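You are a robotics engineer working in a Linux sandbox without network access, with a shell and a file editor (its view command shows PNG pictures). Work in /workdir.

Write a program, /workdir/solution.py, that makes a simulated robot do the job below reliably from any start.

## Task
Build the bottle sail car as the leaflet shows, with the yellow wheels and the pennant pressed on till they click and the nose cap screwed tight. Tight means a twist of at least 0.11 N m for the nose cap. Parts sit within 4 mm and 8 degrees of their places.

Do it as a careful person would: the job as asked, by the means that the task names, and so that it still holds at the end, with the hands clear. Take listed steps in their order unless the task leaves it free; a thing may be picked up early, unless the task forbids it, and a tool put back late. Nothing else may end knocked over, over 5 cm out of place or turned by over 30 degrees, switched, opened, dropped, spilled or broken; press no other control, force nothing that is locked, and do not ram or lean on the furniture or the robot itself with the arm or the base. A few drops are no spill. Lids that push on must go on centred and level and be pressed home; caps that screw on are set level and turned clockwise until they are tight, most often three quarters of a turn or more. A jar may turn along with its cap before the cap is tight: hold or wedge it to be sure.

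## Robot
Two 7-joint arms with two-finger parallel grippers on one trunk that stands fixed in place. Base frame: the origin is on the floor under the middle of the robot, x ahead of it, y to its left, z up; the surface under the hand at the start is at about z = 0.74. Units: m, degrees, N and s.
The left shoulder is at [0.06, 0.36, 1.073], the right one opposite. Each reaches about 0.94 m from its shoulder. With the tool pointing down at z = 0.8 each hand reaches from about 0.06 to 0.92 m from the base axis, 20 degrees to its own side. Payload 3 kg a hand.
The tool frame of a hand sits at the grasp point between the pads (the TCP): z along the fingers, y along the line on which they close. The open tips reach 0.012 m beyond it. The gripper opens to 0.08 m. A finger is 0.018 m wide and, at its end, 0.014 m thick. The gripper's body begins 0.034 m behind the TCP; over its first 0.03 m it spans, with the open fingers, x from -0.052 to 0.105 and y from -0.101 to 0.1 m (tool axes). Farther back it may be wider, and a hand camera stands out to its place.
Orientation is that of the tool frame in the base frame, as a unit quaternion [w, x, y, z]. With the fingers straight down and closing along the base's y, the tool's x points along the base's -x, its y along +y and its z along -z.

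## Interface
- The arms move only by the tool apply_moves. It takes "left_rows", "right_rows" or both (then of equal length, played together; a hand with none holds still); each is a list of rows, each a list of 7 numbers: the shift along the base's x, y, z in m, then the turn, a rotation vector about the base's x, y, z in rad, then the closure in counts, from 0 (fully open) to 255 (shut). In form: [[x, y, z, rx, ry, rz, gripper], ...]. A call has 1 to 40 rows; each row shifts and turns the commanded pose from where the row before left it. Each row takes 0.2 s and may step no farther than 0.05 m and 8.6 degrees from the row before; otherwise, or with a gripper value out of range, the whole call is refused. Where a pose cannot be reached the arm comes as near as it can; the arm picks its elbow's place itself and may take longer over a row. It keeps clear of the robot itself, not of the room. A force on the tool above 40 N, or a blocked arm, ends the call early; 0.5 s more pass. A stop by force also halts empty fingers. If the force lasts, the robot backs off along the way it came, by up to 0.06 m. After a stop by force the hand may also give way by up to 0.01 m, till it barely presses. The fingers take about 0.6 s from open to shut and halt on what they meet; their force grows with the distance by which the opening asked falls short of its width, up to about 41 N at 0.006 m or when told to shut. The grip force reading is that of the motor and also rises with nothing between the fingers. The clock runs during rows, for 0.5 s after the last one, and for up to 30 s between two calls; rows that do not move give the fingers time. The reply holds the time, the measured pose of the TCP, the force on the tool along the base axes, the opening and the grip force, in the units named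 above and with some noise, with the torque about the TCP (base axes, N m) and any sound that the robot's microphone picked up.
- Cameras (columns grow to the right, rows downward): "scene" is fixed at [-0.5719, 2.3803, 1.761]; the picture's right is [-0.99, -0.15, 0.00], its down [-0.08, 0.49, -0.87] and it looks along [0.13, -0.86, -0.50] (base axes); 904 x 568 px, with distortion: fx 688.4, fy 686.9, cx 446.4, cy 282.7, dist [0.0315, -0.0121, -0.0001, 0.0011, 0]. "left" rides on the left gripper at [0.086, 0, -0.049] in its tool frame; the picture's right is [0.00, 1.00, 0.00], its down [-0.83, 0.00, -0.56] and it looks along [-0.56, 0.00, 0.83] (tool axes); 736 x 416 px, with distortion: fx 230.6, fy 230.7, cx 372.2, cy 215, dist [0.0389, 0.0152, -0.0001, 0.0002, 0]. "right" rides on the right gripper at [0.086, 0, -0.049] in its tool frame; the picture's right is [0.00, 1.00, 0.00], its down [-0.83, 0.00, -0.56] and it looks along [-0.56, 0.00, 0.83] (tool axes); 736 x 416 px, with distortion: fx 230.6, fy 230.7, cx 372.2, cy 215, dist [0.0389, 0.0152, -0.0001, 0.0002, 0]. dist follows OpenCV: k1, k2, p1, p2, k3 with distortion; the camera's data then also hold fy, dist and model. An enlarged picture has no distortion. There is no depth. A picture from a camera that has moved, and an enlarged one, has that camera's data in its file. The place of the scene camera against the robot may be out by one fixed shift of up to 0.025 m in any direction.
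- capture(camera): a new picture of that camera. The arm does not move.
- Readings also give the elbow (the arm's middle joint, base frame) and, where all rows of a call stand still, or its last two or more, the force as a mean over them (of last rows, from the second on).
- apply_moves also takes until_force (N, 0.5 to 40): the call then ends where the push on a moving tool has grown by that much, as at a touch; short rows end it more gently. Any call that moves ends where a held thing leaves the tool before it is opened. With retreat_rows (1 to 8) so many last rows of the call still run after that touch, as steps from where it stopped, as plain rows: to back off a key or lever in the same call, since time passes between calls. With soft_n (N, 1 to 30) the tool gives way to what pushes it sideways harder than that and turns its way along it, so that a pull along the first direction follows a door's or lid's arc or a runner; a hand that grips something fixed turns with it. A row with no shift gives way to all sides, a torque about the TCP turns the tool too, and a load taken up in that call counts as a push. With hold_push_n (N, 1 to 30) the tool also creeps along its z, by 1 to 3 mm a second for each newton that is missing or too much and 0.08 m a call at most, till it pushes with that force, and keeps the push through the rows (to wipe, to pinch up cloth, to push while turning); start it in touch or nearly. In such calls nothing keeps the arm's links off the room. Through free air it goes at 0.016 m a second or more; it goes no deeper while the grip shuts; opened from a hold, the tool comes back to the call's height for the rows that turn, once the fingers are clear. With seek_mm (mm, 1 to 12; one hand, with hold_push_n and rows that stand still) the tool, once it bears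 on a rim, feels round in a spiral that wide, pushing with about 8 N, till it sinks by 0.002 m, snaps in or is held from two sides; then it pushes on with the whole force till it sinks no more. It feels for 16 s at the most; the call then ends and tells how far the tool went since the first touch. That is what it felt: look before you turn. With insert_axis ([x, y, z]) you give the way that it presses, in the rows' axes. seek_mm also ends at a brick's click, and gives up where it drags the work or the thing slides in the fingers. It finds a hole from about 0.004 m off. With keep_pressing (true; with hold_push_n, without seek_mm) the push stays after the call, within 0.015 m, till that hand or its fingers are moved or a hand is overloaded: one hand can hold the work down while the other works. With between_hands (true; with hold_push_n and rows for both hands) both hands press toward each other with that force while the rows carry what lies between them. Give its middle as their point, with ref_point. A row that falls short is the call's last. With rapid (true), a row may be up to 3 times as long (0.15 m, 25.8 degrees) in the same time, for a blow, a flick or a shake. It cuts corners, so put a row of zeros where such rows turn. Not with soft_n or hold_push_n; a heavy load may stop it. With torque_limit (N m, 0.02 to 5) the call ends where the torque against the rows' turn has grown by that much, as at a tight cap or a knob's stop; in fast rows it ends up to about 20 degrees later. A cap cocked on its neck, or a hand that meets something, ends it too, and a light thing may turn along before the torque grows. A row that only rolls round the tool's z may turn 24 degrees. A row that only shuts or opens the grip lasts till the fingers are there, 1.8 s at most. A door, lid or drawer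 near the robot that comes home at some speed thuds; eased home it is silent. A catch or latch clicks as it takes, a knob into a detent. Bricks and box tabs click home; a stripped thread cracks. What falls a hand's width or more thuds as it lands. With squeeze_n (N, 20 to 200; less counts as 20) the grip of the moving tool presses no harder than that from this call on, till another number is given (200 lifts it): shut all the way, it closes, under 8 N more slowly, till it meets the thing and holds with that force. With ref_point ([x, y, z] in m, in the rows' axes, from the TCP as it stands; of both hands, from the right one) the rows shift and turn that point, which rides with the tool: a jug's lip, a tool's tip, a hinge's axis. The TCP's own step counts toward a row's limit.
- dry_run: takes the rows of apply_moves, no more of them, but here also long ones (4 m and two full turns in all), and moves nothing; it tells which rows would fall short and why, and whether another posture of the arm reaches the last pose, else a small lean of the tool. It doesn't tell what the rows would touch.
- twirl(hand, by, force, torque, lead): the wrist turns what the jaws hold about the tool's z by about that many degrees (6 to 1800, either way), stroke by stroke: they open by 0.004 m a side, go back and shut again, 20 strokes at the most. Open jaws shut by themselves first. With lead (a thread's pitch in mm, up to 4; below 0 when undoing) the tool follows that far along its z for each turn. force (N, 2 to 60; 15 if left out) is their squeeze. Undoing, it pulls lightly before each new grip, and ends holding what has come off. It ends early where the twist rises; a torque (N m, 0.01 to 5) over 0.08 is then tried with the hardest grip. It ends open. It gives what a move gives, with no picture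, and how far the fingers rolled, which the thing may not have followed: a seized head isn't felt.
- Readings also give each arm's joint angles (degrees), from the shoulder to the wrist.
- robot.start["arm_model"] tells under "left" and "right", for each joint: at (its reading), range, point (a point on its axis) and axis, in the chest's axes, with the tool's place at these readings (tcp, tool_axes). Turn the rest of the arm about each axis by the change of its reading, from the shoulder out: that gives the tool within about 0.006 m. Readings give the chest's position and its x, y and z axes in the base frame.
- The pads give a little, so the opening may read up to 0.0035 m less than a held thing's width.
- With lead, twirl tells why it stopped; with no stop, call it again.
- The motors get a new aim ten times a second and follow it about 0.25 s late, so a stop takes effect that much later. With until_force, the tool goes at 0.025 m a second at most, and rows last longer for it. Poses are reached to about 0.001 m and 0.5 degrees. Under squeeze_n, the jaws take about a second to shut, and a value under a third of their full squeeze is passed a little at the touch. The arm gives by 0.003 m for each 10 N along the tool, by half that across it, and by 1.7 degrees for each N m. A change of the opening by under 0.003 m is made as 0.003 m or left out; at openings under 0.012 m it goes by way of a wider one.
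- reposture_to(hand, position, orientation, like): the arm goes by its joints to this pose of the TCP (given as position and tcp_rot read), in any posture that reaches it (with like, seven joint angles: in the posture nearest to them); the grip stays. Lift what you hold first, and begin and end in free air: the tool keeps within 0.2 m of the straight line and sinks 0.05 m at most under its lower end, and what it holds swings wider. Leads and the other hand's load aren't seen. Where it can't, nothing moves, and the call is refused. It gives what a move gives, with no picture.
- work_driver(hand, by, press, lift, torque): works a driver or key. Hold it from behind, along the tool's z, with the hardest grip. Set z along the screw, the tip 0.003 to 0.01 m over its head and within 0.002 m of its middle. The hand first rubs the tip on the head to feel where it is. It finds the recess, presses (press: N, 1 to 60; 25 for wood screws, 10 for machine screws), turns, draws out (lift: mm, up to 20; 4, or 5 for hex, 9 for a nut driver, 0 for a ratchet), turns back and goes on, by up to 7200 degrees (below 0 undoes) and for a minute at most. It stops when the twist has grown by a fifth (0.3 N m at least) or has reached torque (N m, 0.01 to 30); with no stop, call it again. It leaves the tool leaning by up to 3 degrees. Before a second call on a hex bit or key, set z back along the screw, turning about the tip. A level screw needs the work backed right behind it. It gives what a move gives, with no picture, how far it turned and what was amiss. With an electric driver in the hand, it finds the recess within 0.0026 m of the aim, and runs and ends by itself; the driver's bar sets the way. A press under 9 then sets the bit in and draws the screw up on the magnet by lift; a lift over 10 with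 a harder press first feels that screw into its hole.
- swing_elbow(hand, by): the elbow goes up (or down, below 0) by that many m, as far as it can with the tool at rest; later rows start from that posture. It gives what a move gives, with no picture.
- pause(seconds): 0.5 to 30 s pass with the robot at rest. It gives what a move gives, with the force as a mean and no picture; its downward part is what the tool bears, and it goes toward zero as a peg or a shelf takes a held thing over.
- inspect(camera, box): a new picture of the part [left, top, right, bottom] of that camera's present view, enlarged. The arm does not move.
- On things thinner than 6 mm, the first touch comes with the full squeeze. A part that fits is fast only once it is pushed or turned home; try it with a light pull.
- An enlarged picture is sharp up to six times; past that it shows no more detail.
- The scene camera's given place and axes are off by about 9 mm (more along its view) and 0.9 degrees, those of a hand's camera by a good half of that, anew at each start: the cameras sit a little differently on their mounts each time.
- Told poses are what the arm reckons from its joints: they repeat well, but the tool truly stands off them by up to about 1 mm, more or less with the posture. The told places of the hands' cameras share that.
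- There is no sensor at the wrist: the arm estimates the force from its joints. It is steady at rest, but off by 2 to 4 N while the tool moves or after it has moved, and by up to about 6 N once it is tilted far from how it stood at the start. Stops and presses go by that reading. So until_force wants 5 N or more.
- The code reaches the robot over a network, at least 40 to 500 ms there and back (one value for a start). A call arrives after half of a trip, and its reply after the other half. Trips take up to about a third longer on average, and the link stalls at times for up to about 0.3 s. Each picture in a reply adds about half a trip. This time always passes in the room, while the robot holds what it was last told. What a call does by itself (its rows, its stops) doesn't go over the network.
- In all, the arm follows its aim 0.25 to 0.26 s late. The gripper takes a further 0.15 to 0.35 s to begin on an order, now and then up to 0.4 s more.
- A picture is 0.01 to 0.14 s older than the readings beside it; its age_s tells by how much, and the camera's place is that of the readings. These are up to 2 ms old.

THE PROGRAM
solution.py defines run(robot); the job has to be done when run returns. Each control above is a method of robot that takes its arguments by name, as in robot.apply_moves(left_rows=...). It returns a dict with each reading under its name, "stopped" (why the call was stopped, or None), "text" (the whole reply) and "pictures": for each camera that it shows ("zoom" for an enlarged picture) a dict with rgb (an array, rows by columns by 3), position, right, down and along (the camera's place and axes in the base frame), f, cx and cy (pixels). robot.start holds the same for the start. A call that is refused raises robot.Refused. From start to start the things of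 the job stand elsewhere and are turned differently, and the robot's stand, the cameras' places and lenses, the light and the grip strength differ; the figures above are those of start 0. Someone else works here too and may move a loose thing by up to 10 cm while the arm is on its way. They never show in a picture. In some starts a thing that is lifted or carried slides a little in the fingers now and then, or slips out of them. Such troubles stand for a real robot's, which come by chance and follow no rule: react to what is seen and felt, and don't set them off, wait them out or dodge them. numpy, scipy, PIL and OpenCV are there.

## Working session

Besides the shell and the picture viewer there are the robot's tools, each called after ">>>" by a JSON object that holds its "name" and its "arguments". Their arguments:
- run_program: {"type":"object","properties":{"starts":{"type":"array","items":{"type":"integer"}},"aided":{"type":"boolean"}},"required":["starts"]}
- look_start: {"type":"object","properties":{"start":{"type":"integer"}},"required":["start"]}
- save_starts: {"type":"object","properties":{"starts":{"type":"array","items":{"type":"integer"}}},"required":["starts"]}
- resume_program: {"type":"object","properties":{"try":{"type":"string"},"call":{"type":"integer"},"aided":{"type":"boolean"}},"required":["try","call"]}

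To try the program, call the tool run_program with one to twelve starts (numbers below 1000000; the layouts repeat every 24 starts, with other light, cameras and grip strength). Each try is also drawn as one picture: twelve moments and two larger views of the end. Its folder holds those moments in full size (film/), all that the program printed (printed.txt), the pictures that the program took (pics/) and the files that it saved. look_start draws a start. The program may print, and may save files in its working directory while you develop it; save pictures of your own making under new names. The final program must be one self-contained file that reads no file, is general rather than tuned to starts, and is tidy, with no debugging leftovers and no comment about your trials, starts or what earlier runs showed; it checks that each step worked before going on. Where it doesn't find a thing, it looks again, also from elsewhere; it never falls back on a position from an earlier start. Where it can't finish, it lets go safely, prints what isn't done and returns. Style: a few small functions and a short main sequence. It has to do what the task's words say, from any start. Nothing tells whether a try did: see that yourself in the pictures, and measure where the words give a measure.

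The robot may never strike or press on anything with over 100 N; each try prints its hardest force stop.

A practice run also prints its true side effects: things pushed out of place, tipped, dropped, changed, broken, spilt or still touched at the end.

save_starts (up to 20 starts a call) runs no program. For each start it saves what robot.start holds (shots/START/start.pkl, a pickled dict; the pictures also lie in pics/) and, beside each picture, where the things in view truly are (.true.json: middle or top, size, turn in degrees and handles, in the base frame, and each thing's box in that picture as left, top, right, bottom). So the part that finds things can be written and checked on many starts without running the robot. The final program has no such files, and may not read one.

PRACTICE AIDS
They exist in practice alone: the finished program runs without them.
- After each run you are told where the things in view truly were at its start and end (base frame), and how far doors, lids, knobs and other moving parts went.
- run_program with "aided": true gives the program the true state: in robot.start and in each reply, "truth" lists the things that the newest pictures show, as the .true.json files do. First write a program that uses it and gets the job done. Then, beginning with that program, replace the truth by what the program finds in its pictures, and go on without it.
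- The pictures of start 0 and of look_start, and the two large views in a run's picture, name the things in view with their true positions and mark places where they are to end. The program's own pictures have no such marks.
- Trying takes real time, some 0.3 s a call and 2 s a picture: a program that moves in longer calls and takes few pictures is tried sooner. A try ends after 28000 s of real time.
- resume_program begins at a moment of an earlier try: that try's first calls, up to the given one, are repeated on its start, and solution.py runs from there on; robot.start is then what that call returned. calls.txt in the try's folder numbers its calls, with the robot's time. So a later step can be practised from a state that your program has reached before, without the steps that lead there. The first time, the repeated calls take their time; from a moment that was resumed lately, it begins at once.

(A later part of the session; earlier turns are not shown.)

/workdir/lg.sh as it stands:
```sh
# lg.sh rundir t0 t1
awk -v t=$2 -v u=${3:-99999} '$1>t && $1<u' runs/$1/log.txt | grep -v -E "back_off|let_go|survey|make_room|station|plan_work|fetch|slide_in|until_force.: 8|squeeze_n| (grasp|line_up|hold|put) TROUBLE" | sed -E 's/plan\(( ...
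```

```bash
cd /workdir && ./lg.sh 030_start155 1180 1230 | cut -c1-200;  ./lg.sh 030_start155 1570 1760 | grep -v -E "SWING|swing from" | cut -c1-200 | head -70
```

```text
1180.5 fit#134 bottle 0.69/252 d=[ 2.2 -0.6 0.6 -0.3 -0. -0.3] chassis 0.96/253 d=[ 2.1 -0.7 0.4 -0.2 -0. -0.2]
1186.8 line_up plan(left w32 [743. 479. 759.] z[-0.2 -0.3 -0.9]) cap 
1190.5 fit#135 cap 0.39/80 d=[ 1.9 -0.7 3. -5.4 1.2 2.2] bottle 0.29/404 d=[ 0.4 1.5 1.2 -0.2 0.1 -0.5] chassis 0.82/188 d=[ 0.7 -2.4 1.2 -0.2 0.1 -1.1]
1196.2 fit#136 cap 0.47/77 d=[ 0.3 -0.2 0.7 0.1 -0. -0.2] bottle 0.32/406 d=[ 0.6 -1.1 1. -0.4 -0.4 0.5] chassis 0.90/183 d=[ 0.8 -1. 0.7 0. -0.5 0.2]
1203.6 push 1.5 out 11.0 off 0.1 F -0.8 [ 0.1 -0.9 0.5] [-0.3 -0.5 0.8]
1204.9 push 3.0 out 9.0 off 0.4 F -0.0 [-0.1 0. 1.1] [-0.3 -0.9 1. ]
1206.1 push 4.5 out 8.6 off 0.2 F 2.3 [0.5 2.2 0.1] [-1.1 -2.7 1. ]
1207.4 push 6.0 out 8.0 off 0.4 F 3.5 [ 0.8 3.4 -0.2] [-1.4 -3.7 1.1]
1208.6 push 7.5 out 7.3 off 0.7 F 6.0 [1.4 5.8 0.4] [-2.2 -5.1 1. ]
1208.6 fit#137 cap 0.47/81 d=[-0. -0.2 0.5 1. -0.1 -0.7] bottle 0.32/394 d=[-0.2 -1.9 -0.1 -0.2 -0.1 -0. ] chassis 0.85/185 d=[-0.3 -0.6 -0.1 0.1 -0.1 -0. ]
1208.6 cap stands (np.float64(8.967901967981751), np.float64(1.2582638145697704))
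1208.6 TROUBLE the cap does not go over the neck
1208.6 recover 
1215.5 fit#138 cap 0.84/145 d=[-1.1 -0.9 -2.7 3.7 -1. -1. ]
1215.5 plan_rest cap [] 
1215.5 -> plan(left w32 [712. 94. 794.] z[-0.3 -0.9 -0.3])
1215.5 put plan(left w32 [712. 94. 794.] z[-0.3 -0.9 -0.3]) cap
1215.5 lower left
1220.3 l 4 {'until_force': 6} [712.2 93.1 785.7] w31.1 F [1.3 2.7 0.1] stopped in row 4 (left hand): the force on the tool changed by as much as was asked; the commanded 
1228.6 SAVED cap t=1228.60
1575.1 line_up plan(left w32 [777. -30. 757.] z[ 0.1 -0.1 -1. ]) cap 
1578.5 fit#159 cap 0.99/89 d=[-0.2 -2.3 1.6 -0.5 0.5 0.5] bottle 0.43/243 d=[-1.1 -1.2 1.3 0.4 -0.6 -0.4] chassis 0.91/167 d=[-0.3 -2.9 0.8 0.4 -0.6 -0.1]
1583.2 fit#160 cap 0.97/94 d=[-0.4 -0.1 0.1 -0.1 0.2 0.1] bottle 0.49/232 d=[-0.3 -0.7 0.3 -0.2 -0.1 -0.1] chassis 0.86/147 d=[-0.2 -0.1 -0. -0. -0.1 -0. ]
1589.3 push 1.5 out 10.8 off 0.6 F 0.0 [-0.3 0. -0.3] [ 0. 0.4 -0.4]
1590.6 push 3.0 out 9.8 off 0.6 F 1.5 [0.5 1.5 0.4] [-0.4 -1.2 -0.3]
1591.9 push 4.5 out 9.1 off 0.4 F 3.5 [0.4 3.5 0.2] [-0.7 -2.6 -0.2]
1593.1 push 6.0 out 8.0 off 0.4 F 5.5 [ 0.1 5.5 -0.1] [-0.3 -3.7 -0.1]
1593.1 fit#161 cap 0.96/97 d=[ 0.1 0.2 0.2 0.2 -0.2 -0.3] bottle 0.45/232 d=[ 0.9 -1.5 0.5 0. 0.1 -0. ] chassis 0.91/169 d=[ 0.3 -0. 0.4 -0. 0.1 0.2]
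1593.1 cap stands (np.float64(9.682632717371561), np.float64(0.5394364869800732))
1593.1 TROUBLE the cap does not go over the neck
1593.1 recover 
1600.0 fit#162 cap 0.96/143 d=[ 0.3 -0.4 -0.1 0.1 -0.1 0.2]
1600.0 plan_rest cap [] 
1600.0 -> plan(left w32 [660. 78. 800.] z[-0.1 -1. -0.1])
1600.0 put plan(left w32 [660. 78. 800.] z[-0.1 -1. -0.1]) cap
1600.0 lower left
1608.3 l 2 {'until_force': 6} [787.3 73.9 793.2] w31.1 F [2.3 3.3 0.7] 
1616.7 SAVED cap t=1616.70
1629.7 recognise#163 blue [754. 81. 780.] -> ('cap', [785.0, 58.0, 756.0], [-1.0, -0.0, -0.0], -84, '') 4.3s
1629.7 -> [pose[659. -44. 761.] h-89 []]
1629.7 plan_regrip cap [ ] []
1629.7 -> plan(inf)
1629.7 plan_meeting cap [ ] []
1629.7 -> plan(inf)
1629.7 plan_rest cap [ ]
1629.7 -> plan(left w32 [785. 59. 764.] z[ 0. -0. -1.])
1629.7 grasp plan(left w32 [785. 59. 764.] z[ 0. -0. -1.]) cap
1672.7 fit#164 cap 1.00/156 d=[ 2. 1.3 0. -0.1 -0. 0.2]
1680.1 fit#165 cap 0.82/139 d=[ 1.4 0.2 0.6 -0.7 -0.7 0.6]
1680.1 put plan(left w32 [785. 59. 764.] z[ 0. -0. -1.]) cap
1689.7 fit#166 cap 0.72/142 d=[ 1.9 -0.5 -1.1 0.3 0.3 -0. ]
1693.6 l 8 {'until_force': 7} [783. 4. 763.5] w31.3 F [-0.2 1.2 2.4] 
1696.6 fit#167 cap 1.00/155 d=[-0.7 -2.3 -0. -0.1 -0. -0.4]
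1696.6 plan_regrip cap [ ] []
1696.6 -> plan(inf)
1696.6 plan_meeting cap [ ] []
1696.6 -> plan(right w32 [783. -2. 760.] z[ 0.5 -0. -0.9])
1696.6 grasp plan(right w32 [783. -2. 760.] z[ 0.5 -0. -0.9]) cap
1744.6 fit#168 cap 0.99/177 d=[-1.1 1.5 -0.2 0. 0.1 0.6]
1751.5 fit#169 cap 0.96/109 d=[-0.8 0.7 -1.7 -0. -0.7 0.1]
```

```bash
cd /workdir && ./lg.sh 030_start155 0 548 | grep -v -E "SWING|swing from|fit#|push |TEXT" | cut -c1-150 | head -60; grep -n "push\|cap stands" runs/029_start*/log.txt | head -30 | cut -c1-170
```

```text
 18.5 recognise#1 wood [716. 292. 780.] -> ('parts board', [778.0, 282.0, 744.0], [-0.0, -0.0, 1.0], 2, 'vague') 0.5s
 18.5 recognise#2 wood [ 703. -318. 780.] -> None 0.5s
 18.5 recognise#3 wood [ 726. -266. 780.] -> None 0.4s
 18.5 recognise#4 wood [713. 170. 780.] -> None 0.1s
 18.5 recognise#5 wood [609. 189. 780.] -> None 0.1s
 18.5 recognise#6 wood [743. -39. 780.] -> None 0.1s
 18.5 recognise#7 wood [603. -19. 780.] -> None 0.1s
 18.5 recognise#8 teal [701. 69. 780.] -> ('chassis', [725.0, 20.0, 776.0], [0.01, -0.0, 1.0], -73, 'vague') 11.9s
 42.7 recognise#9 wood [ 700. -307. 780.] -> None 0.7s
 42.7 recognise#10 wood [ 726. -260. 780.] -> ('parts board', [785.0, -332.0, 744.0], [0.0, -0.0, 1.0], 103, 'vague') 0.8s
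 42.7 calibrate left [400 380 360 340] [55 70]
 84.7 calibrate right [400 380 360 340] [55 70]
 128.0 look_round 
 145.6 recognise#19 wood [698. 294. 780.] -> ('parts board', [765.0, 280.0, 745.0], [0.0, -0.0, 1.0], 2, 'vague') 0.8s
 145.6 recognise#20 wood [ 706. -317. 780.] -> None 0.9s
 145.6 recognise#21 wood [ 712. -230. 780.] -> ('parts board', [769.0, -296.0, 744.0], [-0.0, 0.0, 1.0], 103, '') 0.5s
 145.6 recognise#22 teal [684. 81. 780.] -> ('chassis', [723.0, 17.0, 761.0], [0.0, -0.01, 1.0], -73, 'vague') 3.7s
 145.6 recognise#23 orange [605. -25. 780.] -> ('bottle', [608.0, -29.0, 802.0], [0.0, -0.01, 1.0], 2, '') 2.4s
 145.6 recognise#24 pink [ 793. -253. 780.] -> ('sail', [819.0, -245.0, 794.0], [-0.03, -0.0, 1.0], -77, '') 2.9s
 145.6 recognise#25 red [656. 348. 780.] -> ('axle', [700.0, 348.0, 769.0], [-1.0, 0.0, -0.0], -8, '') 5.1s
 145.6 recognise#26 red [659. 275. 780.] -> ('axle', [702.0, 273.0, 769.0], [-1.0, -0.0, 0.0], 175, '') 4.6s
 145.6 recognise#27 red [802. 717. 780.] -> None 0.5s
 145.6 recognise#28 red [ 911. -352. 780.] -> ('mast', [861.0, -357.0, 836.0], [0.01, -0.01, 1.0], 18, '') 2.7s
 145.6 recognise#29 yellow [ 727. -369. 780.] -> ('fin', [728.0, -365.0, 774.0], [0.0, -0.02, 1.0], -77, '') 3.8s
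 145.6 recognise#30 yellow [818. 256. 780.] -> ('yellow wheel', [824.0, 277.0, 769.0], [-1.0, -0.0, 0.01], -8, '') 1.7s
 145.6 recognise#31 yellow [824. 357. 780.] -> ('yellow wheel', [822.0, 355.0, 770.0], [-1.0, -0.0, 0.01], -5, '') 1.7s
 145.6 recognise#32 blue [705. 470. 780.] -> ('cap', [741.0, 477.0, 747.0], [-0.0, -0.0, 1.0], 1, '') 2.1s
 145.6 recognise#33 purple [ 544. -246. 780.] -> ('pennant', [565.0, -221.0, 746.0], [-0.19, 0.98, -0.0], 99, '') 2.6s
 145.6 calibrate left [320 300 280 170 150] [30 45 65]
 226.7 calibrate TROUBLE the chassis is not where it was
 226.7 TROUBLE the chassis is not where it was
 226.7 recover 
 230.3 look_round 
 253.5 recognise#38 wood [699. 294. 780.] -> ('parts board', [760.0, 275.0, 744.0], [0.0, 0.0, 1.0], 92, 'vague') 0.5s
 253.5 recognise#39 wood [ 706. -318. 780.] -> None 0.5s
 253.5 recognise#40 wood [ 714. -223. 780.] -> ('parts board', [769.0, -296.0, 744.0], [-0.0, 0.0, 1.0], 103, '') 0.5s
 253.5 recognise#41 teal [728. -43. 780.] -> ('chassis', [769.0, -17.0, 761.0], [0.0, -0.01, 1.0], -74, '') 3.7s
 253.5 calibrate left [400 380 360 340] [55 70]
 302.6 calibrate right [400 380 360 340] [55 70]
 337.2 look_round 
 356.4 recognise#50 wood [699. 294. 780.] -> ('parts board', [760.0, 275.0, 744.0], [-0.0, 0.0, 1.0], 92, 'vague') 0.7s
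 356.4 recognise#51 wood [ 706. -318. 780.] -> ('parts board', [769.0, -297.0, 744.0], [-0.0, 0.0, 1.0], 103, '') 0.5s
 356.4 recognise#52 teal [728. -44. 780.] -> ('chassis', [769.0, -17.0, 761.0], [0.01, -0.0, 1.0], -74, '') 3.6s
 356.4 recognise#53 orange [605. -27. 780.] -> ('bottle', [607.0, -29.0, 802.0], [0.01, -0.0, 1.0], 4, '') 3.3s
 356.4 recognise#54 pink [ 793. -254. 780.] -> ('sail', [818.0, -245.0, 794.0], [-0.03, -0.0, 1.0], -77, '') 2.8s
 356.4 recognise#55 red [656. 348. 780.] -> ('axle', [700.0, 347.0, 769.0], [-1.0, 0.0, -0.0], -1, '') 4.6s
 356.4 recognise#56 red [659. 274. 780.] -> ('axle', [702.0, 272.0, 769.0], [-1.0, 0.0, 0.0], -177, '') 4.7s
 356.4 recognise#57 red [803. 717. 780.] -> None 0.4s
 356.4 recognise#58 red [ 910. -352. 780.] -> ('mast', [861.0, -357.0, 836.0], [0.02, -0.0, 1.0], -10, '') 2.2s
 356.4 recognise#59 yellow [ 726. -369. 780.] -> ('fin', [728.0, -365.0, 774.0], [0.01, -0.01, 1.0], -77, '') 4.1s
 356.4 recognise#60 yellow [825. 356. 780.] -> ('yellow wheel', [823.0, 354.0, 770.0], [-1.0, -0.0, 0.01], 1, '') 1.8s
 356.4 recognise#61 yellow [826. 284. 780.] -> ('yellow wheel', [826.0, 279.0, 770.0], [-1.0, -0.0, 0.01], -10, '') 2.1s
 356.4 recognise#62 blue [705. 470. 780.] -> ('cap', [742.0, 477.0, 747.0], [-0.0, -0.0, 1.0], 1, '') 2.6s
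 356.4 recognise#63 purple [ 544. -246. 780.] -> ('pennant', [565.0, -221.0, 746.0], [-0.19, 0.98, -0.0], 99, '') 2.9s
 356.4 calibrate left [320 300 280 170 150] [30 45 65]
 451.6 calibrate right [320 300 280 170 150] [30 45 65]
 509.6 SAVED front_axle t=509.60
 509.6 -> [pose[680. 0. 761.] h180 [bottle]]
 509.6 grasp plan(right w26 [607. -29. 863.] z[ 0. -0. -1.]) bottle
 534.5 put plan(right w26 [607. -29. 863.] z[ 0. -0. -1.]) bottle
```

```bash
cd /workdir && for r in 026_start125 026_start126 026_start128 028_start125 028_start126 028_start128 029_start125 029_start126 029_start128 ; do [ -f runs/$r/log.txt ] && { echo == $r; awk '/line_up.* cap/{f=1;n=0} f&&n++<16' runs/$r/log.txt | grep -v -E "squeeze_n" | sed -E 's/plan\(.*\) /plan /; s/ +/ /g' | cut -c1-170 | head -16; } ; done; ls runs | tail -12
```

```text
== 026_start125
== 026_start126
 789.6 line_up plan cap 
 792.7 fit#91 (1.7s) cap 0.87/86 d=[-1.4 -0.6 2. -0.3 0.6 0. ] bottle 0.43/247 d=[-0.7 0. 0.8 0.7 -0.5 -0.1] chassis 0.92/188 d=[-0.2 -1.2 0.2 0.4 -0.5 0.1]
 795.8 fit#92 (4.0s) cap 0.85/78 d=[ 0.1 -0.7 1. -0.2 0.2 0. ] bottle 0.46/214 d=[ 0.5 -0.5 1.3 -0.4 -0.1 -0. ] chassis 0.93/159 d=[ 0.6 -0.4 0.9 -0.2 -0.1 0.1]
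 802.5 push 1.5 out 11.4 off 0.2 F 0.5 [-0.3 0.5 0.1] [0.2 1.3 0.5]
 803.6 push 3.0 out 9.4 off 0.3 F 0.6 [-0.2 0.6 0.1] [0.2 1.3 0.4]
 804.8 push 4.5 out 8.1 off 0.5 F 1.2 [-0.3 1.2 -0.8] [0.3 0.8 0.8]
 806.0 push 6.0 out 6.3 off 0.2 F 1.2 [-0.4 1.2 -1. ] [0.7 1.4 0.9]
 807.1 push 7.5 out 5.1 off 0.4 F 1.2 [-0.8 1.2 -0.5] [1.4 1.6 0.8]
 808.3 push 9.0 out 4.5 off 0.1 F 3.7 [-1.2 3.7 -1.8] [ 1.4 -0.7 1.3]
 809.5 push 10.5 out 3.4 off 0.3 F 5.4 [-1.7 5.4 -1.3] [ 1.9 -2.1 1. ]
 809.5 fit#93 (1.7s) cap 0.95/76 d=[-0.3 0.6 -0.2 -0.5 0.2 0.1] bottle 0.49/203 d=[-0. -1.9 -0.3 0.1 -0.1 -0. ] chassis 0.87/173 d=[-0.4 -0.6 -0.3 0. -0.1 0.1]
 809.5 cap stands (np.float64(5.981001250740671), np.float64(0.22938035545118984))
 812.6 l 3 {'torque_limit': 0.2} [683.7 119.7 797.1] w31.5 F [-1.2 6. -1.1] M [-0.02, 0.2, 0.09] 
 812.6 screw 0 4.0 twist 0.049 own 0.201 F 5.981682024817731 -2.283379965199549 [ 1.1 2.1 24.7] 
 813.8 l 3 {'torque_limit': 0.2} [683.5 119.7 797.3] w31.5 F [-0.5 5.1 -2.5] M [-0.28, 0.09, -0.07] 
 813.8 screw 0 8.0 twist 0.069 own 0.087 F 5.074945488972299 -2.5871178064121305 [ 1.3 1.9 24.7] 
== 026_start128
1061.7 line_up plan cap 
1065.2 l 12 {} [692.1 236.6 793.5] w31.4 F [ 1.5 -1.4 1.8] M [-0.25, -0.28, -0.43] {'hardest press of base, trunk or arm so far': '60 N'}
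1065.2 fit#103 (1.9s) cap 0.87/84 d=[-1.8 -1.1 -0.8 -0.1 0.2 0.2] bottle 0.44/251 d=[ 0.4 0.8 1.9 0.5 -0.6 0.3] chassis 0.89/205 d=[-0.7 -0.8 1.1 0.3 -0.6 -0.1]
1069.2 l 3 {} [691.7 228.3 797.7] w31.4 F [ 0.5 -1.9 0.3] M [-0.44, -0.2, -0.38] {'hardest press of base, trunk or arm so far': '60 N'}
1069.2 fit#104 (1.7s) cap 0.96/77 d=[-0.3 -0.1 0.2 -0.3 0. 0. ] bottle 0.47/356 d=[-0.4 -0. -0.1 -0. 0. -0.1] chassis 0.88/160 d=[-0.3 -0.3 -0.2 -0. 0. -0.1]
1073.1 l 3 {} [690.6 225.7 797.6] w31.4 F [ 1.3 -1.8 0.9] M [-0.36, -0.21, -0.43] {'hardest press of base, trunk or arm so far': '60 N'}
1074.5 l 3 {} [690.6 224.8 797.5] w31.4 F [ 0.5 -2. 0.9] M [-0.38, -0.22, -0.39] {'hardest press of base, trunk or arm so far': '60 N'}
1074.5 push 1.5 out 11.7 off 0.2 F -0.4 [-0.8 -0.2 0. ] [-2.3 -0.3 0.7]
1075.8 l 3 {} [689.7 222.6 797.5] w31.4 F [ 0.8 -1.9 1.1] M [-0.37, -0.22, -0.42] {'hardest press of base, trunk or arm so far': '60 N'}
1075.8 push 3.0 out 9.4 off 0.5 F -0.2 [-0.5 -0.1 0.2] [-2.3 -0.3 0.6]
1077.2 l 3 {} [690. 221.5 797.4] w31.4 F [ 0.9 -1.7 1. ] M [-0.36, -0.24, -0.42] {'hardest press of base, trunk or arm so far': '60 N'}
1077.2 push 4.5 out 8.4 off 0.0 F 0.0 [-0.4 0.1 0.1] [-2.3 -0.8 0.8]
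1079.3 l 3 {} [689.4 220. 797. ] w31.4 F [ 0.8 -2.7 1.3] M [-0.28, -0.32, -0.38] {'hardest press of base, trunk or arm so far': '60 N'}
1079.3 push 6.0 out 6.8 off 0.5 F -1.0 [-0.5 -0.9 0.4] [-1.5 0.3 2.3]
1080.6 l 3 {} [689. 218.3 797.7] w31.4 F [ 1.4 -2.2 0.7] M [-0.35, -0.26, -0.37] {'hardest press of base, trunk or arm so far': '60 N'}
1080.6 push 7.5 out 5.1 off 0.4 F -0.4 [ 0.1 -0.4 -0.2] [-1.3 -0.1 1.7]
== 028_start125
 129.1 line_up plan cap 
 138.0 fit#14 (3.3s) cap 0.65/101 d=[-0. -1.3 1.4 -0. 0.3 -0.1] bottle 0.58/197 d=[ 0.8 -1. 0.5 0.8 0.2 -0. ] chassis 0.85/110 d=[ 0.7 -1.7 0.3 0.5 0.1 0.2]
 142.9 fit#15 (2.6s) cap 0.85/84 d=[-0.1 -0.1 0. 0.1 0.1 -0. ] bottle 0.54/164 d=[ 0.5 -0.4 0.4 -0.2 -0.1 0.2] chassis 0.78/82 d=[ 0.3 -0.1 0. -0.1 -0.1 0.2]
 148.4 push 1.5 out 11.6 off 0.3 F -1.0 [ 0.4 -0.9 0.3] [ 0.2 -2.5 0.7]
 149.6 push 3.0 out 10.4 off 0.6 F -1.1 [ 1.3 -0.8 0.5] [ 0.3 -2.6 0.7]
 150.8 push 4.5 out 8.4 off 0.2 F -0.4 [ 0.4 -0.3 0.7] [ 0.1 -2.5 0.9]
 152.0 push 6.0 out 7.3 off 0.3 F -1.1 [ 0.7 -1. 0.8] [ 0.4 -2.7 0.9]
 153.2 push 7.5 out 5.7 off 0.5 F -1.0 [ 1.9 -0.6 0. ] [-0.8 -3.2 1.5]
 154.4 push 9.0 out 4.7 off 0.5 F 2.0 [0. 2.1 0.3] [ 0.6 -5.1 0.3]
 155.6 push 10.5 out 4.2 off 0.5 F 3.2 [0. 3.3 0.3] [ 0.7 -6.2 0.3]
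 156.8 push 12.0 out 3.5 off 0.6 F 4.7 [-0.6 4.7 0.8] [ 1. -7.4 -0.5]
 156.8 fit#16 (1.6s) cap 0.88/90 d=[ 0.1 0. 0.1 -0.9 0.1 0.4] bottle 0.40/251 d=[ 0.8 -2.3 0.2 -0.1 0. -0.1] chassis 0.83/60 d=[ 0.1 0.2 -0.5 0.1 0.1 0.1]
 156.8 cap stands (np.float64(5.8845575637446), np.float64(0.30681570679325426))
 161.3 l 10 {'torque_limit': 0.2} [701.1 137.9 794.4] w31.7 F [0.7 4.7 1.8] M [0.02, 0.36, -0.32] 
 161.3 stroke 0 total 40 turned 39.9 own 0.080 (abs 0.348) holder -0.102 F 4.4 -6.7 z 24.9 w 31.7 40.3 
 169.5 l 10 {'torque_limit': 0.2} [700. 137.7 794.3] w31.7 F [ 1.8 -1.1 2. ] M [0.03, 0.35, -0.21] 
== 028_start126
 93.4 line_up plan cap 
 108.9 fit#10 (1.7s) cap 0.93/88 d=[-1.5 -0.5 1.7 -0.2 0.7 -0. ] bottle 0.55/247 d=[-1.5 -0.9 0.2 0.6 -0.2 0. ] chassis 0.74/96 d=[-2.1 -1.2 0.3 0. -0.1 0.4]
 112.1 fit#11 (1.5s) cap 0.95/79 d=[ 0. 0. 0. -0.1 0.1 0.3] bottle 0.45/219 d=[ 0.4 0.1 0.5 0.1 -0.1 0. ] chassis 0.72/78 d=[ 0.3 0.4 0.5 0.1 -0.1 0.4]
 116.2 push 1.5 out 11.8 off 0.2 F -0.3 [-0.5 -0.3 0.5] [ 1.1 1.9 -0.2]
 117.4 push 3.0 out 10.0 off 0.5 F -0.1 [ 0. -0.1 0.4] [ 1.2 1.8 -0.2]
 118.5 push 4.5 out 8.3 off 0.2 F 0.5 [-0.1 0.5 0.2] [1.3 1. 0.3]
 119.7 push 6.0 out 7.1 off 0.1 F -0.2 [-1. -0.1 0. ] [1.4 1.7 0.5]
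 120.8 push 7.5 out 5.8 off 0.2 F -0.7 [-1.1 -0.6 0.9] [1.7 2.4 0.2]
 122.0 push 9.0 out 5.0 off 0.3 F 2.6 [0.4 2.6 1.3] [ 1.1 -0.7 -0.1]
 123.2 push 10.5 out 4.5 off 0.1 F 3.6 [0.3 3.6 1.2] [ 0.8 -2. -0.1]
 124.3 push 12.0 out 4.0 off 0.4 F 5.2 [0.2 5.2 1.3] [ 0.7 -3.1 0. ]
 124.3 fit#12 (1.5s) cap 0.96/77 d=[ 0. -0.2 0.2 -0.8 0.1 0.1] bottle 0.49/201 d=[ 0. -2.4 0.3 -0.2 -0.1 -0. ] chassis 0.80/86 d=[ 0.1 -0.4 -0.2 -0.6 -0.1 -0. ]
 124.3 cap stands (np.float64(6.198642426165777), np.float64(0.2914160342244356))
 130.8 l 20 {'torque_limit': 0.2} [665.5 145.3 796.3] w31.3 F [ 1.4 5.8 -0.3] M [0.0, 0.13, 0.12] 
 130.8 stroke 0 total 40 turned 40.1 own 0.029 (abs 0.129) holder -0.057 F 5.9 -4.8 z 25.4 w 31.3 40.1 
 140.5 l 20 {'torque_limit': 0.2} [666.3 145.5 796. ] w31.5 F [0.6 1.6 0.4] M [0.09, 0.26, 0.01] 
== 028_start128
== 029_start125
026_start126
026_start128
027_start125
027_start126
027_start128
028_start125
028_start126
028_start128
029_start125
030_start154
030_start155
030_start156
```

```bash
cd /workdir && python -c "
import cv2,numpy as np
ims=[cv2.imread(f'runs/030_start155/fit{n}.jpg') for n in (136,137,160,161)]
cv2.imwrite('/tmp/m.png',np.vstack(ims))"
```

```text
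(no output)
```

View /tmp/m.png

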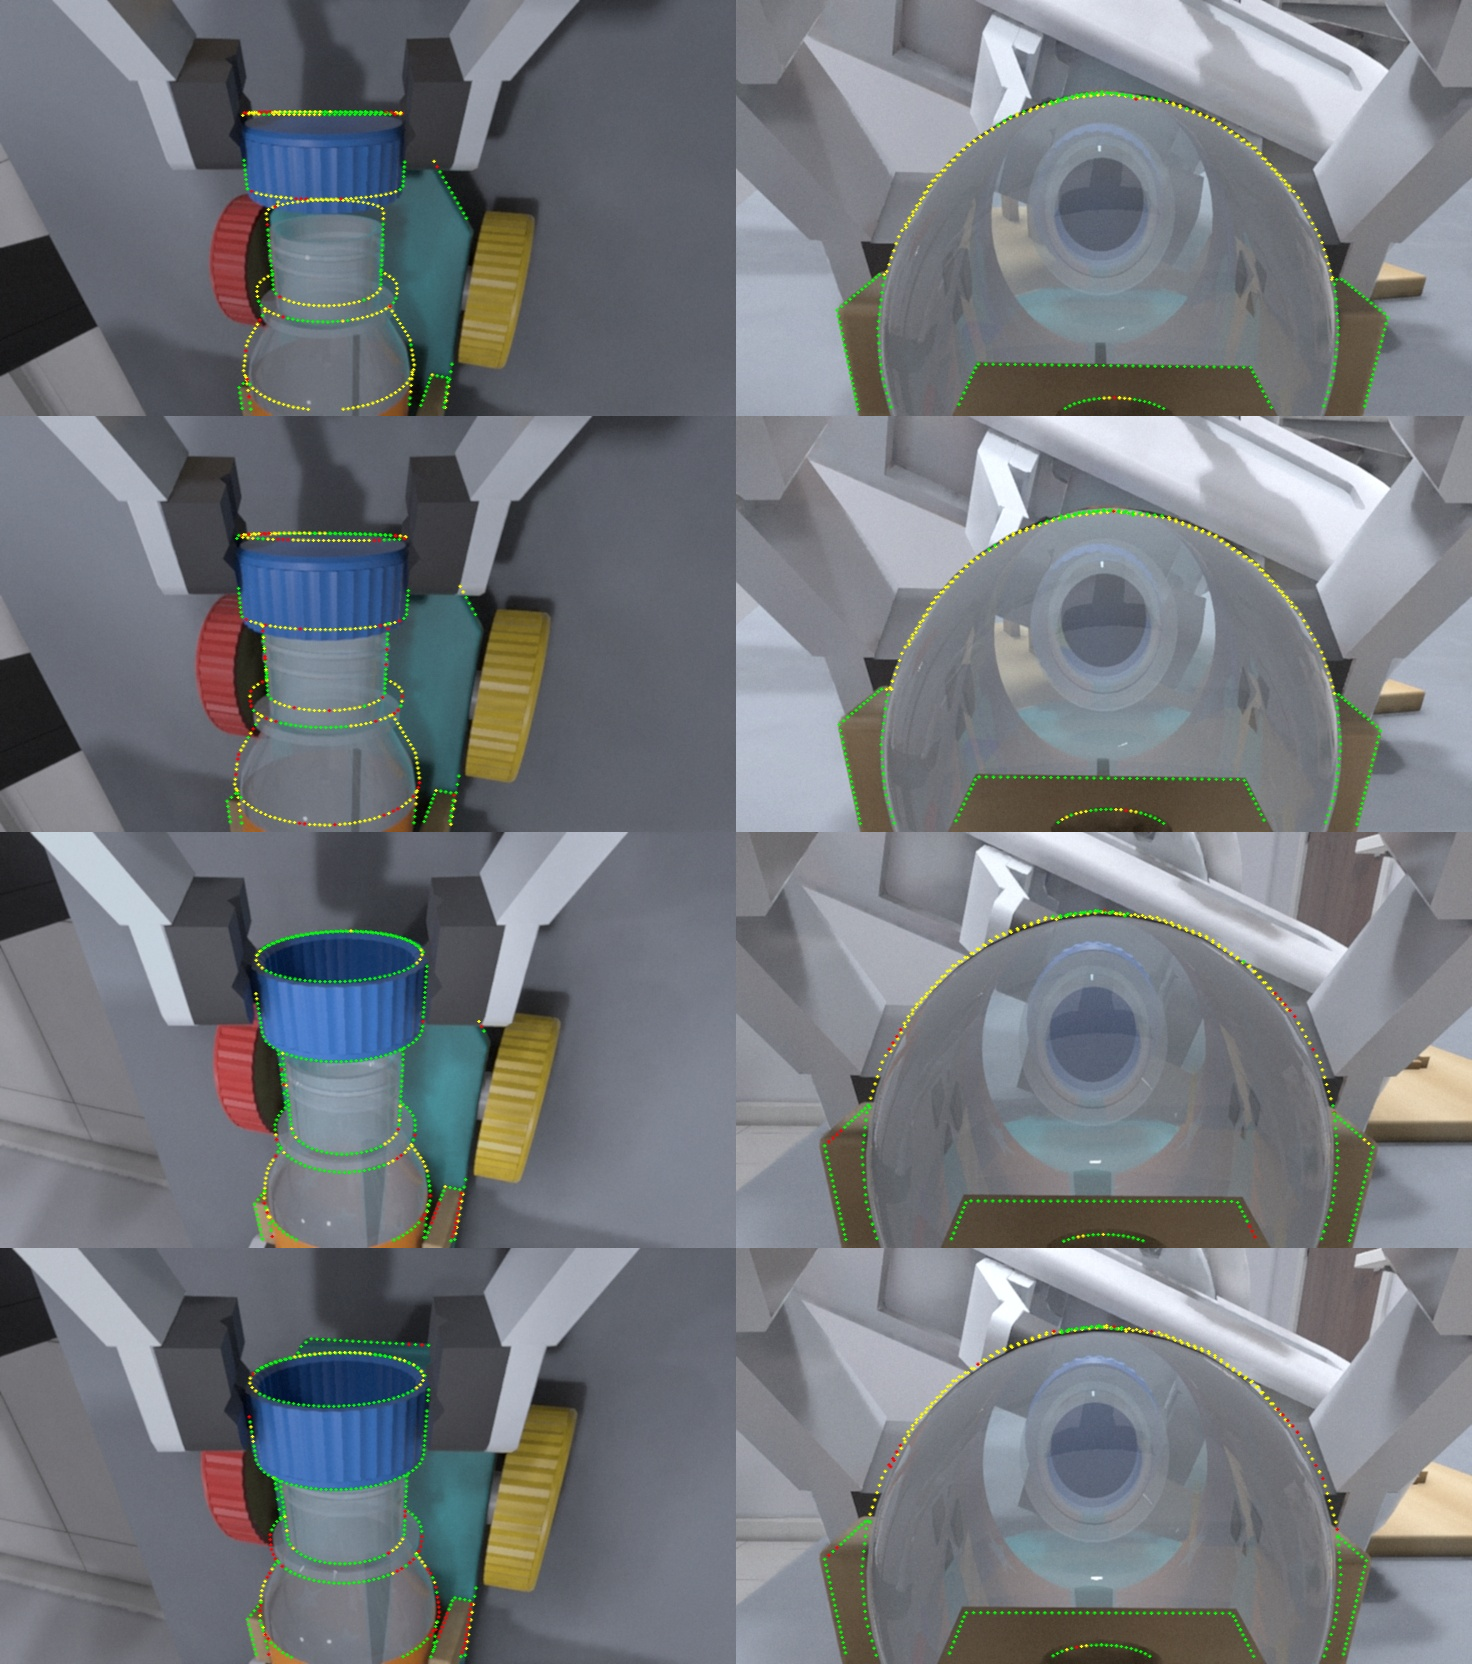

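```bash
cd /workdir && python -c "
import cv2,numpy as np
ims=[cv2.imread(f'runs/030_start156/fit{n:03d}.jpg') for n in (60,61,65,69)]
cv2.imwrite('/tmp/m.png',np.vstack(ims))"; cat replay.py; cat src/c_vision.py
```

```text
# replay.py: from replay import *; things,doubts,views,args=load_fit(run,n)
exec(open('/workdir/lib.py').read()); exec(open('/workdir/tw.py').read())
import json,glob,meas
@functools.lru_cache(None)
def index(run): return [(f,json.load(open(f))) for f in sorted(glob.glob(f'/workdir/runs/{run}/pics/*zoom.json'))]
def picture(run,v):
    c=[f for f,d in index(run) if abs(d['f']-v['f'])<.2 and abs(d['cx']-v['centre'][0])<.2 and np.abs(1000*np.array(d['position'])-place_of(v['told'])).max()<.11]
    return meas.load(c[-1].replace('.json','.png'))
def kind_of(n): return KINDS[n] if n in KINDS else holder_kind(KINDS[n.replace(' holder','')])
def load_fit(run,n):
    d=pickle.load(open(f'/workdir/runs/{run}/fit{n:03d}.pkl','rb'))
    T=[Thing(kind_of(k),p) for k,p,c in d['things']]
    for t,(k,p,c) in zip(T,d['things']):
        if c is not None: t.ride(T[c])
    V=[]
    for v in d['views']:
        w=View(picture(run,v),inv(v['told'])@v['camera'],v['gains'],[(Solid(c),p) for c,p in v['blockers']]); V.append(w)
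    loose=[w for w,v in zip(V,d['views']) if v['loose']]
    return T,{T[i]:x for i,x in d['doubts']},V,(d['reach'] if np.ndim(d['reach']) else (2,5,12),loose,np.array(d['play']) if d['play'] is not None and len(d['play'])==6 else TRUED)
def out(ims,cols=2,f='/tmp/m.png'):
    ims=list(ims)+[ims[0]*0]*(-len(ims)%cols)
    cv2.imwrite(f,np.vstack([np.hstack(ims[i:i+cols]) for i in range(0,len(ims),cols)])[...,::-1])


# ---------------------------------------------------------------- seeing

# colour: hue, the hue's half range, least and greatest saturation
COLOURS = {"teal": (184, 20, 0.3, 2), "wood": (36, 17, 0.2, 0.62), "paper": (0, 999, -1, 0.17), "red": (0, 13, 0.4, 2),
           "yellow": (48, 9, 0.56, 2), "pink": (329, 17, 0.33, 2), "purple": (272, 22, 0.25, 2),
           "orange": (22, 9, 0.6, 2), "blue": (216, 15, 0.32, 2), "white": (0, 999, -1, 0.17)}
TABLE_TINT = np.array([0.475, 0.5, 0.54])
SWELL = 0.25  # how much thicker or thinner than its model a thing may look


def likeness(rgb, colour):
    """How well pixels match a colour, from 0 to 1. "dark" and "bright" are judged along each row."""
    hue, saturation, value = cv2.split(cv2.cvtColor(rgb, cv2.COLOR_RGB2HSV))
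    if colour in ("dark", "bright"):
        low, high = value.min(axis=1, keepdims=True), value.max(axis=1, keepdims=True)
        return (high - value if colour == "dark" else value - low) / (high - low + 0.03)
    if colour not in COLOURS:
        return np.full_like(value, 0.5)
    middle, half, least, greatest = COLOURS[colour]
    margins = [(half - np.abs((hue - middle + 180) % 360 - 180)) / 6, (saturation - least) / 0.1,
               (greatest - saturation) / 0.1, (value - 0.62) / 0.1 if colour == "paper" else (value - 0.07) / 0.04]
    return np.prod(np.clip(np.add(margins, 0.5), 0, 1), axis=0)


class View:
    """A picture without distortion, its camera, and the solids that may block the view."""

    def __init__(self, picture, mount=np.eye(4), gains=np.ones(3), blockers=()):
        self.rgb = (picture["rgb"] * gains / 255).astype(np.float32)
        self.told = shift(*1000 * np.array(picture["position"]))
        self.told[:3, :3] = Rotation.from_matrix(
            np.c_[picture["right"], picture["down"], picture["along"]]).as_matrix()
        self.camera = self.mounted = self.told @ mount
        self.f, self.centre = picture["f"], np.array([picture["cx"], picture["cy"]])
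        self.blockers = list(blockers)
        self.masks = {}

    def pixels(self, points):
        local = moved(inv(self.camera), points)
        return self.f * local[..., :2] / local[..., 2:].clip(min=5) + self.centre

    def scale(self, points):
        """Pixels to the mm at these points."""
        return self.f / moved(inv(self.camera), points)[..., 2].clip(min=5)

    def ray(self, pixel):
        return self.camera[:3, :3] @ np.r_[(np.array(pixel) - self.centre) / self.f, 1]

    def at_height(self, pixel, z):
        eye, ray = place_of(self.camera), self.ray(pixel)
        return eye + ray * (z - eye[2]) / min(ray[2], -1e-3)

    def within(self, pixels, border=0):
        return ((pixels > border) & (pixels < np.array(self.rgb.shape[1::-1]) - 1 - border)).all(axis=-1)

    def mask(self, colour):
        if colour not in self.masks:
            self.masks[colour] = likeness(self.rgb, colour)
        return self.masks[colour]

    def sample(self, image, points):
        return cv2.remap(image, self.pixels(points).astype(np.float32), None, cv2.INTER_LINEAR)

    def paint(self, bodies, shrink, colour=None):
        """A shrunk picture that is 1 where the bodies would show, or where they would show a colour."""
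        canvas = np.zeros(np.array(self.rgb.shape[:2]) // shrink, np.float32)
        shapes = [(moved(pose, solid.corners), solid.colour) for solid, pose in bodies if solid.colour != "crease"]
        for corners, own in sorted(shapes, key=lambda s: -np.linalg.norm(s[0].mean(axis=0) - place_of(self.camera))):
            hull = cv2.convexHull((16 * ((self.pixels(corners) + 0.5) / shrink - 0.5)).astype(np.int32))
            cv2.fillConvexPoly(canvas, hull, float(colour in (None, own)), shift=4)
        return canvas

    def hidden(self, points, bodies):
        """Which of the points lie behind one of the bodies, given as (solid, pose)."""
        hidden = np.zeros(len(points), bool)
        pixels = self.pixels(points)
        for solid, pose in bodies:
            spread = self.pixels(moved(pose, solid.corners))
            near = ((pixels > spread.min(axis=0)) & (pixels < spread.max(axis=0))).all(axis=1) & ~hidden
            if near.any():
                back = inv(pose)
                hidden[near] = solid.hides(moved(back, place_of(self.camera)), moved(back, points[near]))
        return hidden


def outline(view, solid, pose):
    """Points on a solid's outline in a view (in its own frame), and the outward normals there."""
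    pixels = view.pixels(moved(pose, solid.corners))
    ring = cv2.convexHull(pixels.astype(np.float32), returnPoints=False)[:, 0]
    ring = np.r_[ring, ring[0]]
    sides = np.diff(pixels[ring], axis=0)
    lengths = np.linalg.norm(sides, axis=1) + 1e-9
    ends = np.cumsum(lengths)
    along = np.linspace(0, ends[-1], int(np.clip(ends[-1] / 5, 12, 200)), endpoint=False) + 0.01
    side = np.searchsorted(ends, along).clip(max=len(ends) - 1)
    rest = ((ends[side] - along) / lengths[side])[:, None]
    points = solid.corners[ring[side]] * rest + solid.corners[ring[side + 1]] * (1 - rest)
    return points, sides[side][:, ::-1] * (1, -1) / lengths[side, None]


def find_edges(view, pixels, normals, colour, reach):
    """The likeliest edge of that colour along each normal, within reach pixels: offset and strength."""
    stride = max(1.0, reach / 24)
    offsets = np.arange(-int(reach / stride) - 4, int(reach / stride) + 5) * stride
    grid = pixels[:, None] + offsets[:, None] * normals[:, None]
    tangents = normals[:, None, ::-1] * (1, -1)
    rows = sum(cv2.remap(view.rgb, (grid + k * tangents).astype(np.float32), None, cv2.INTER_LINEAR,
                         borderMode=cv2.BORDER_REPLICATE) for k in (-1.5, 0, 1.5)) / 3
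    like, tone = likeness(rows, colour), np.sqrt(rows)
    slope = np.linalg.norm(tone[:, 5:-3] - tone[:, 3:-5], axis=2)
    inside = np.maximum(like[:, :-8], like[:, 2:-6])
    outside = np.minimum(like[:, 8:], like[:, 6:-2])
    strength = slope / (slope + 0.06) * (0.12 + inside) * (1.2 - outside) / 1.34
    if colour == "orange":  # the stars on the label have edges too
        strength *= 1 - 0.8 * np.maximum.accumulate(like[:, :7:-1], axis=1)[:, ::-1]
    peaks = (slope[:, 1:-1] >= slope[:, :-2]) & (slope[:, 1:-1] >= slope[:, 2:])
    offsets = offsets[5:-5]
    best = (strength[:, 1:-1] * peaks * np.exp(-0.7 * (offsets / reach) ** 2)).argmax(axis=1)
    index = np.arange(len(best))
    before, peak, after = (slope[index, best + k] for k in range(3))
    fraction = np.clip(0.5 * (after - before) / (2 * peak - before - after + 1e-6), -0.5, 0.5)
    return offsets[best] + fraction * stride, strength[index, best + 1] * peaks[index, best]


class Match:
    """The visible outline of a thing in a view, paired with the edges found within reach (mm) of it."""

    def __init__(self, view, thing, reach, bodies):
        solids, pose = [solid for solid in thing.kind.shape if solid.colour], thing.pose
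        if thing.kind is BOTTLE and isinstance(thing.carrier, Hand):  # seen so close, its clear ends mislead
            solids = solids[:1]
        points, normals = zip(*(outline(view, solid, pose) for solid in solids))
        colours = np.repeat([solid.colour for solid in solids], [len(p) for p in points])
        points, normals = np.vstack(points), np.vstack(normals)
        world = moved(pose, points)
        seen = view.within(view.pixels(world), 6)
        if seen.any():
            seen[seen] = ~view.hidden(world[seen], view.blockers + bodies)
        self.view, self.thing = view, thing
        self.points, self.normals, self.colours = points[seen], normals[seen], colours[seen]
        self.scale = float(np.median(view.scale(world)))
        pixels = view.pixels(world[seen])
        self.offsets, self.strengths = np.zeros((2, len(pixels)))
        for colour in set(self.colours):
            some = self.colours == colour
            self.offsets[some], self.strengths[some] = find_edges(
                view, pixels[some], self.normals[some], colour, max(3.0, reach * self.scale))
        self.found = pixels + self.offsets[:, None] * self.normals
        self.slack = max(0.5, 0.2 * self.scale, 0.3 * reach * self.scale)
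        self.weights = 120 * self.strengths / max(len(pixels), 60)

    def misses(self, swell):
        """How far the outline, swollen by so many mm, now lies from the edges, in units of the slack."""
        away = self.view.pixels(moved(self.thing.pose, self.points)) - self.found
        return ((away * self.normals).sum(axis=1) + swell * self.scale) / self.slack

    def support(self):
        """How much of the outline lies right on an edge, strong edges counting most."""
        near = np.exp(-(self.offsets / self.slack) ** 2 / 4)
        return (self.strengths ** 0.5 * near).sum() / max(len(near), 60)

    def hits(self, colour=None):
        """For each point of the outline, or of its part in one colour: does it lie on an edge?"""
        on_edge = (np.abs(self.offsets) < max(1.2, 0.6 * self.scale)) & (self.strengths > 0.2)
        some = self.colours == colour
        return on_edge[some] if some.sum() >= 12 else on_edge


def shows(view, thing, scene, share=0.55):
    """Tells whether enough of a thing's outline, and of its part in the main colour, lies on edges in a view."""
    match = Match(view, thing, 1, [body for each in {thing, *scene} for body in each.bodies()])
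    hits = match.hits(thing.kind.colour)
    return len(hits) >= 10 and hits.mean() > share and match.hits().mean() > share - 0.2


def share_of(hits):
    """The share of hits, made smaller where there are few points."""
    return hits.sum() / (len(hits) + 5)


def robust_step(misses, slopes, weights, guess):
    """The change of a guess that cuts the misses most; far ones count for little and the guess is kept small."""
    step = np.zeros_like(guess)
    for softness in np.geomspace(9, 1, 15):
        trust = slopes.T * weights / (1 + (misses + slopes @ step) ** 2 / softness)
        step = -np.linalg.solve(trust @ slopes + np.eye(len(guess)), trust @ misses + guess)
    return step


def fit(doubts, views, scene, reaches, loose, play, wider=None):
    """Moves things to where they fit the views best. Tells the support, and for each thing its hits.

    doubts gives for each thing a frame, and by how much it may be off along and about that frame's axes.
    Edges are sought within each of the reaches in turn, and then, if the first thing fits poorly, with a wider
    doubt for it; a later search has to do clearly better to count.
    The cameras of the loose views may all be off by one same motion, of about the size of play.
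    """
    starts = [(thing, thing.offset, thing.offset @ inv(thing.pose) @ about) for thing, (about, _) in doubts.items()]

    def misses(guess, sizes, matches=()):
        motions, swells = guess.reshape(-1, 7)[:, :6] * sizes, dict(zip(doubts, SWELL * guess[6::7]))
        for (thing, offset, about), motion in zip(starts, motions):
            thing.offset = about @ screw(motion) @ inv(about) @ offset
        for view in loose:
            view.camera = view.mounted @ screw(motions[-1])
        return np.concatenate([[]] + [match.misses(swells[match.thing]) for match in matches])

    def search(reach, sizes):
        guess = np.zeros(7 * len(sizes))
        for share in (1, 1, 0.6, 0.35, 0.2, 0.1, 0):
            misses(guess, sizes)
            bodies = [body for thing in {*scene, *doubts} for body in thing.bodies()]
            matches = [Match(view, thing, max(1.0, reach * share), bodies) for view in views for thing in doubts]
            if share:
                now, weights = misses(guess, sizes, matches), np.concatenate([match.weights for match in matches])
                slopes = [misses(guess + nudge, sizes, matches) - now for nudge in 0.01 * np.eye(len(guess))]
                guess = guess + robust_step(now, np.array(slopes).T / 0.01, weights, guess)
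        hits = [max((np.concatenate([match.hits(colour) for match in matches if match.thing is thing])
                     for colour in (thing.kind.colour, None)), key=share_of) for thing in doubts]
        return sum(match.support() for match in matches), hits, guess, sizes

    best, sizes = None, [size for _, size in doubts.values()] + [play] * bool(loose)
    for first, bar in ((sizes[0], 1.08), (wider, 1.12)):
        if best is None or wider is not None and share_of(best[1][0]) < 0.82:
            for reach in reaches:
                found = search(reach, np.array([first] + sizes[1:]))
                best = found if best is None or found[0] > bar * best[0] else best
    misses(*best[2:])
    return best[:2]
```

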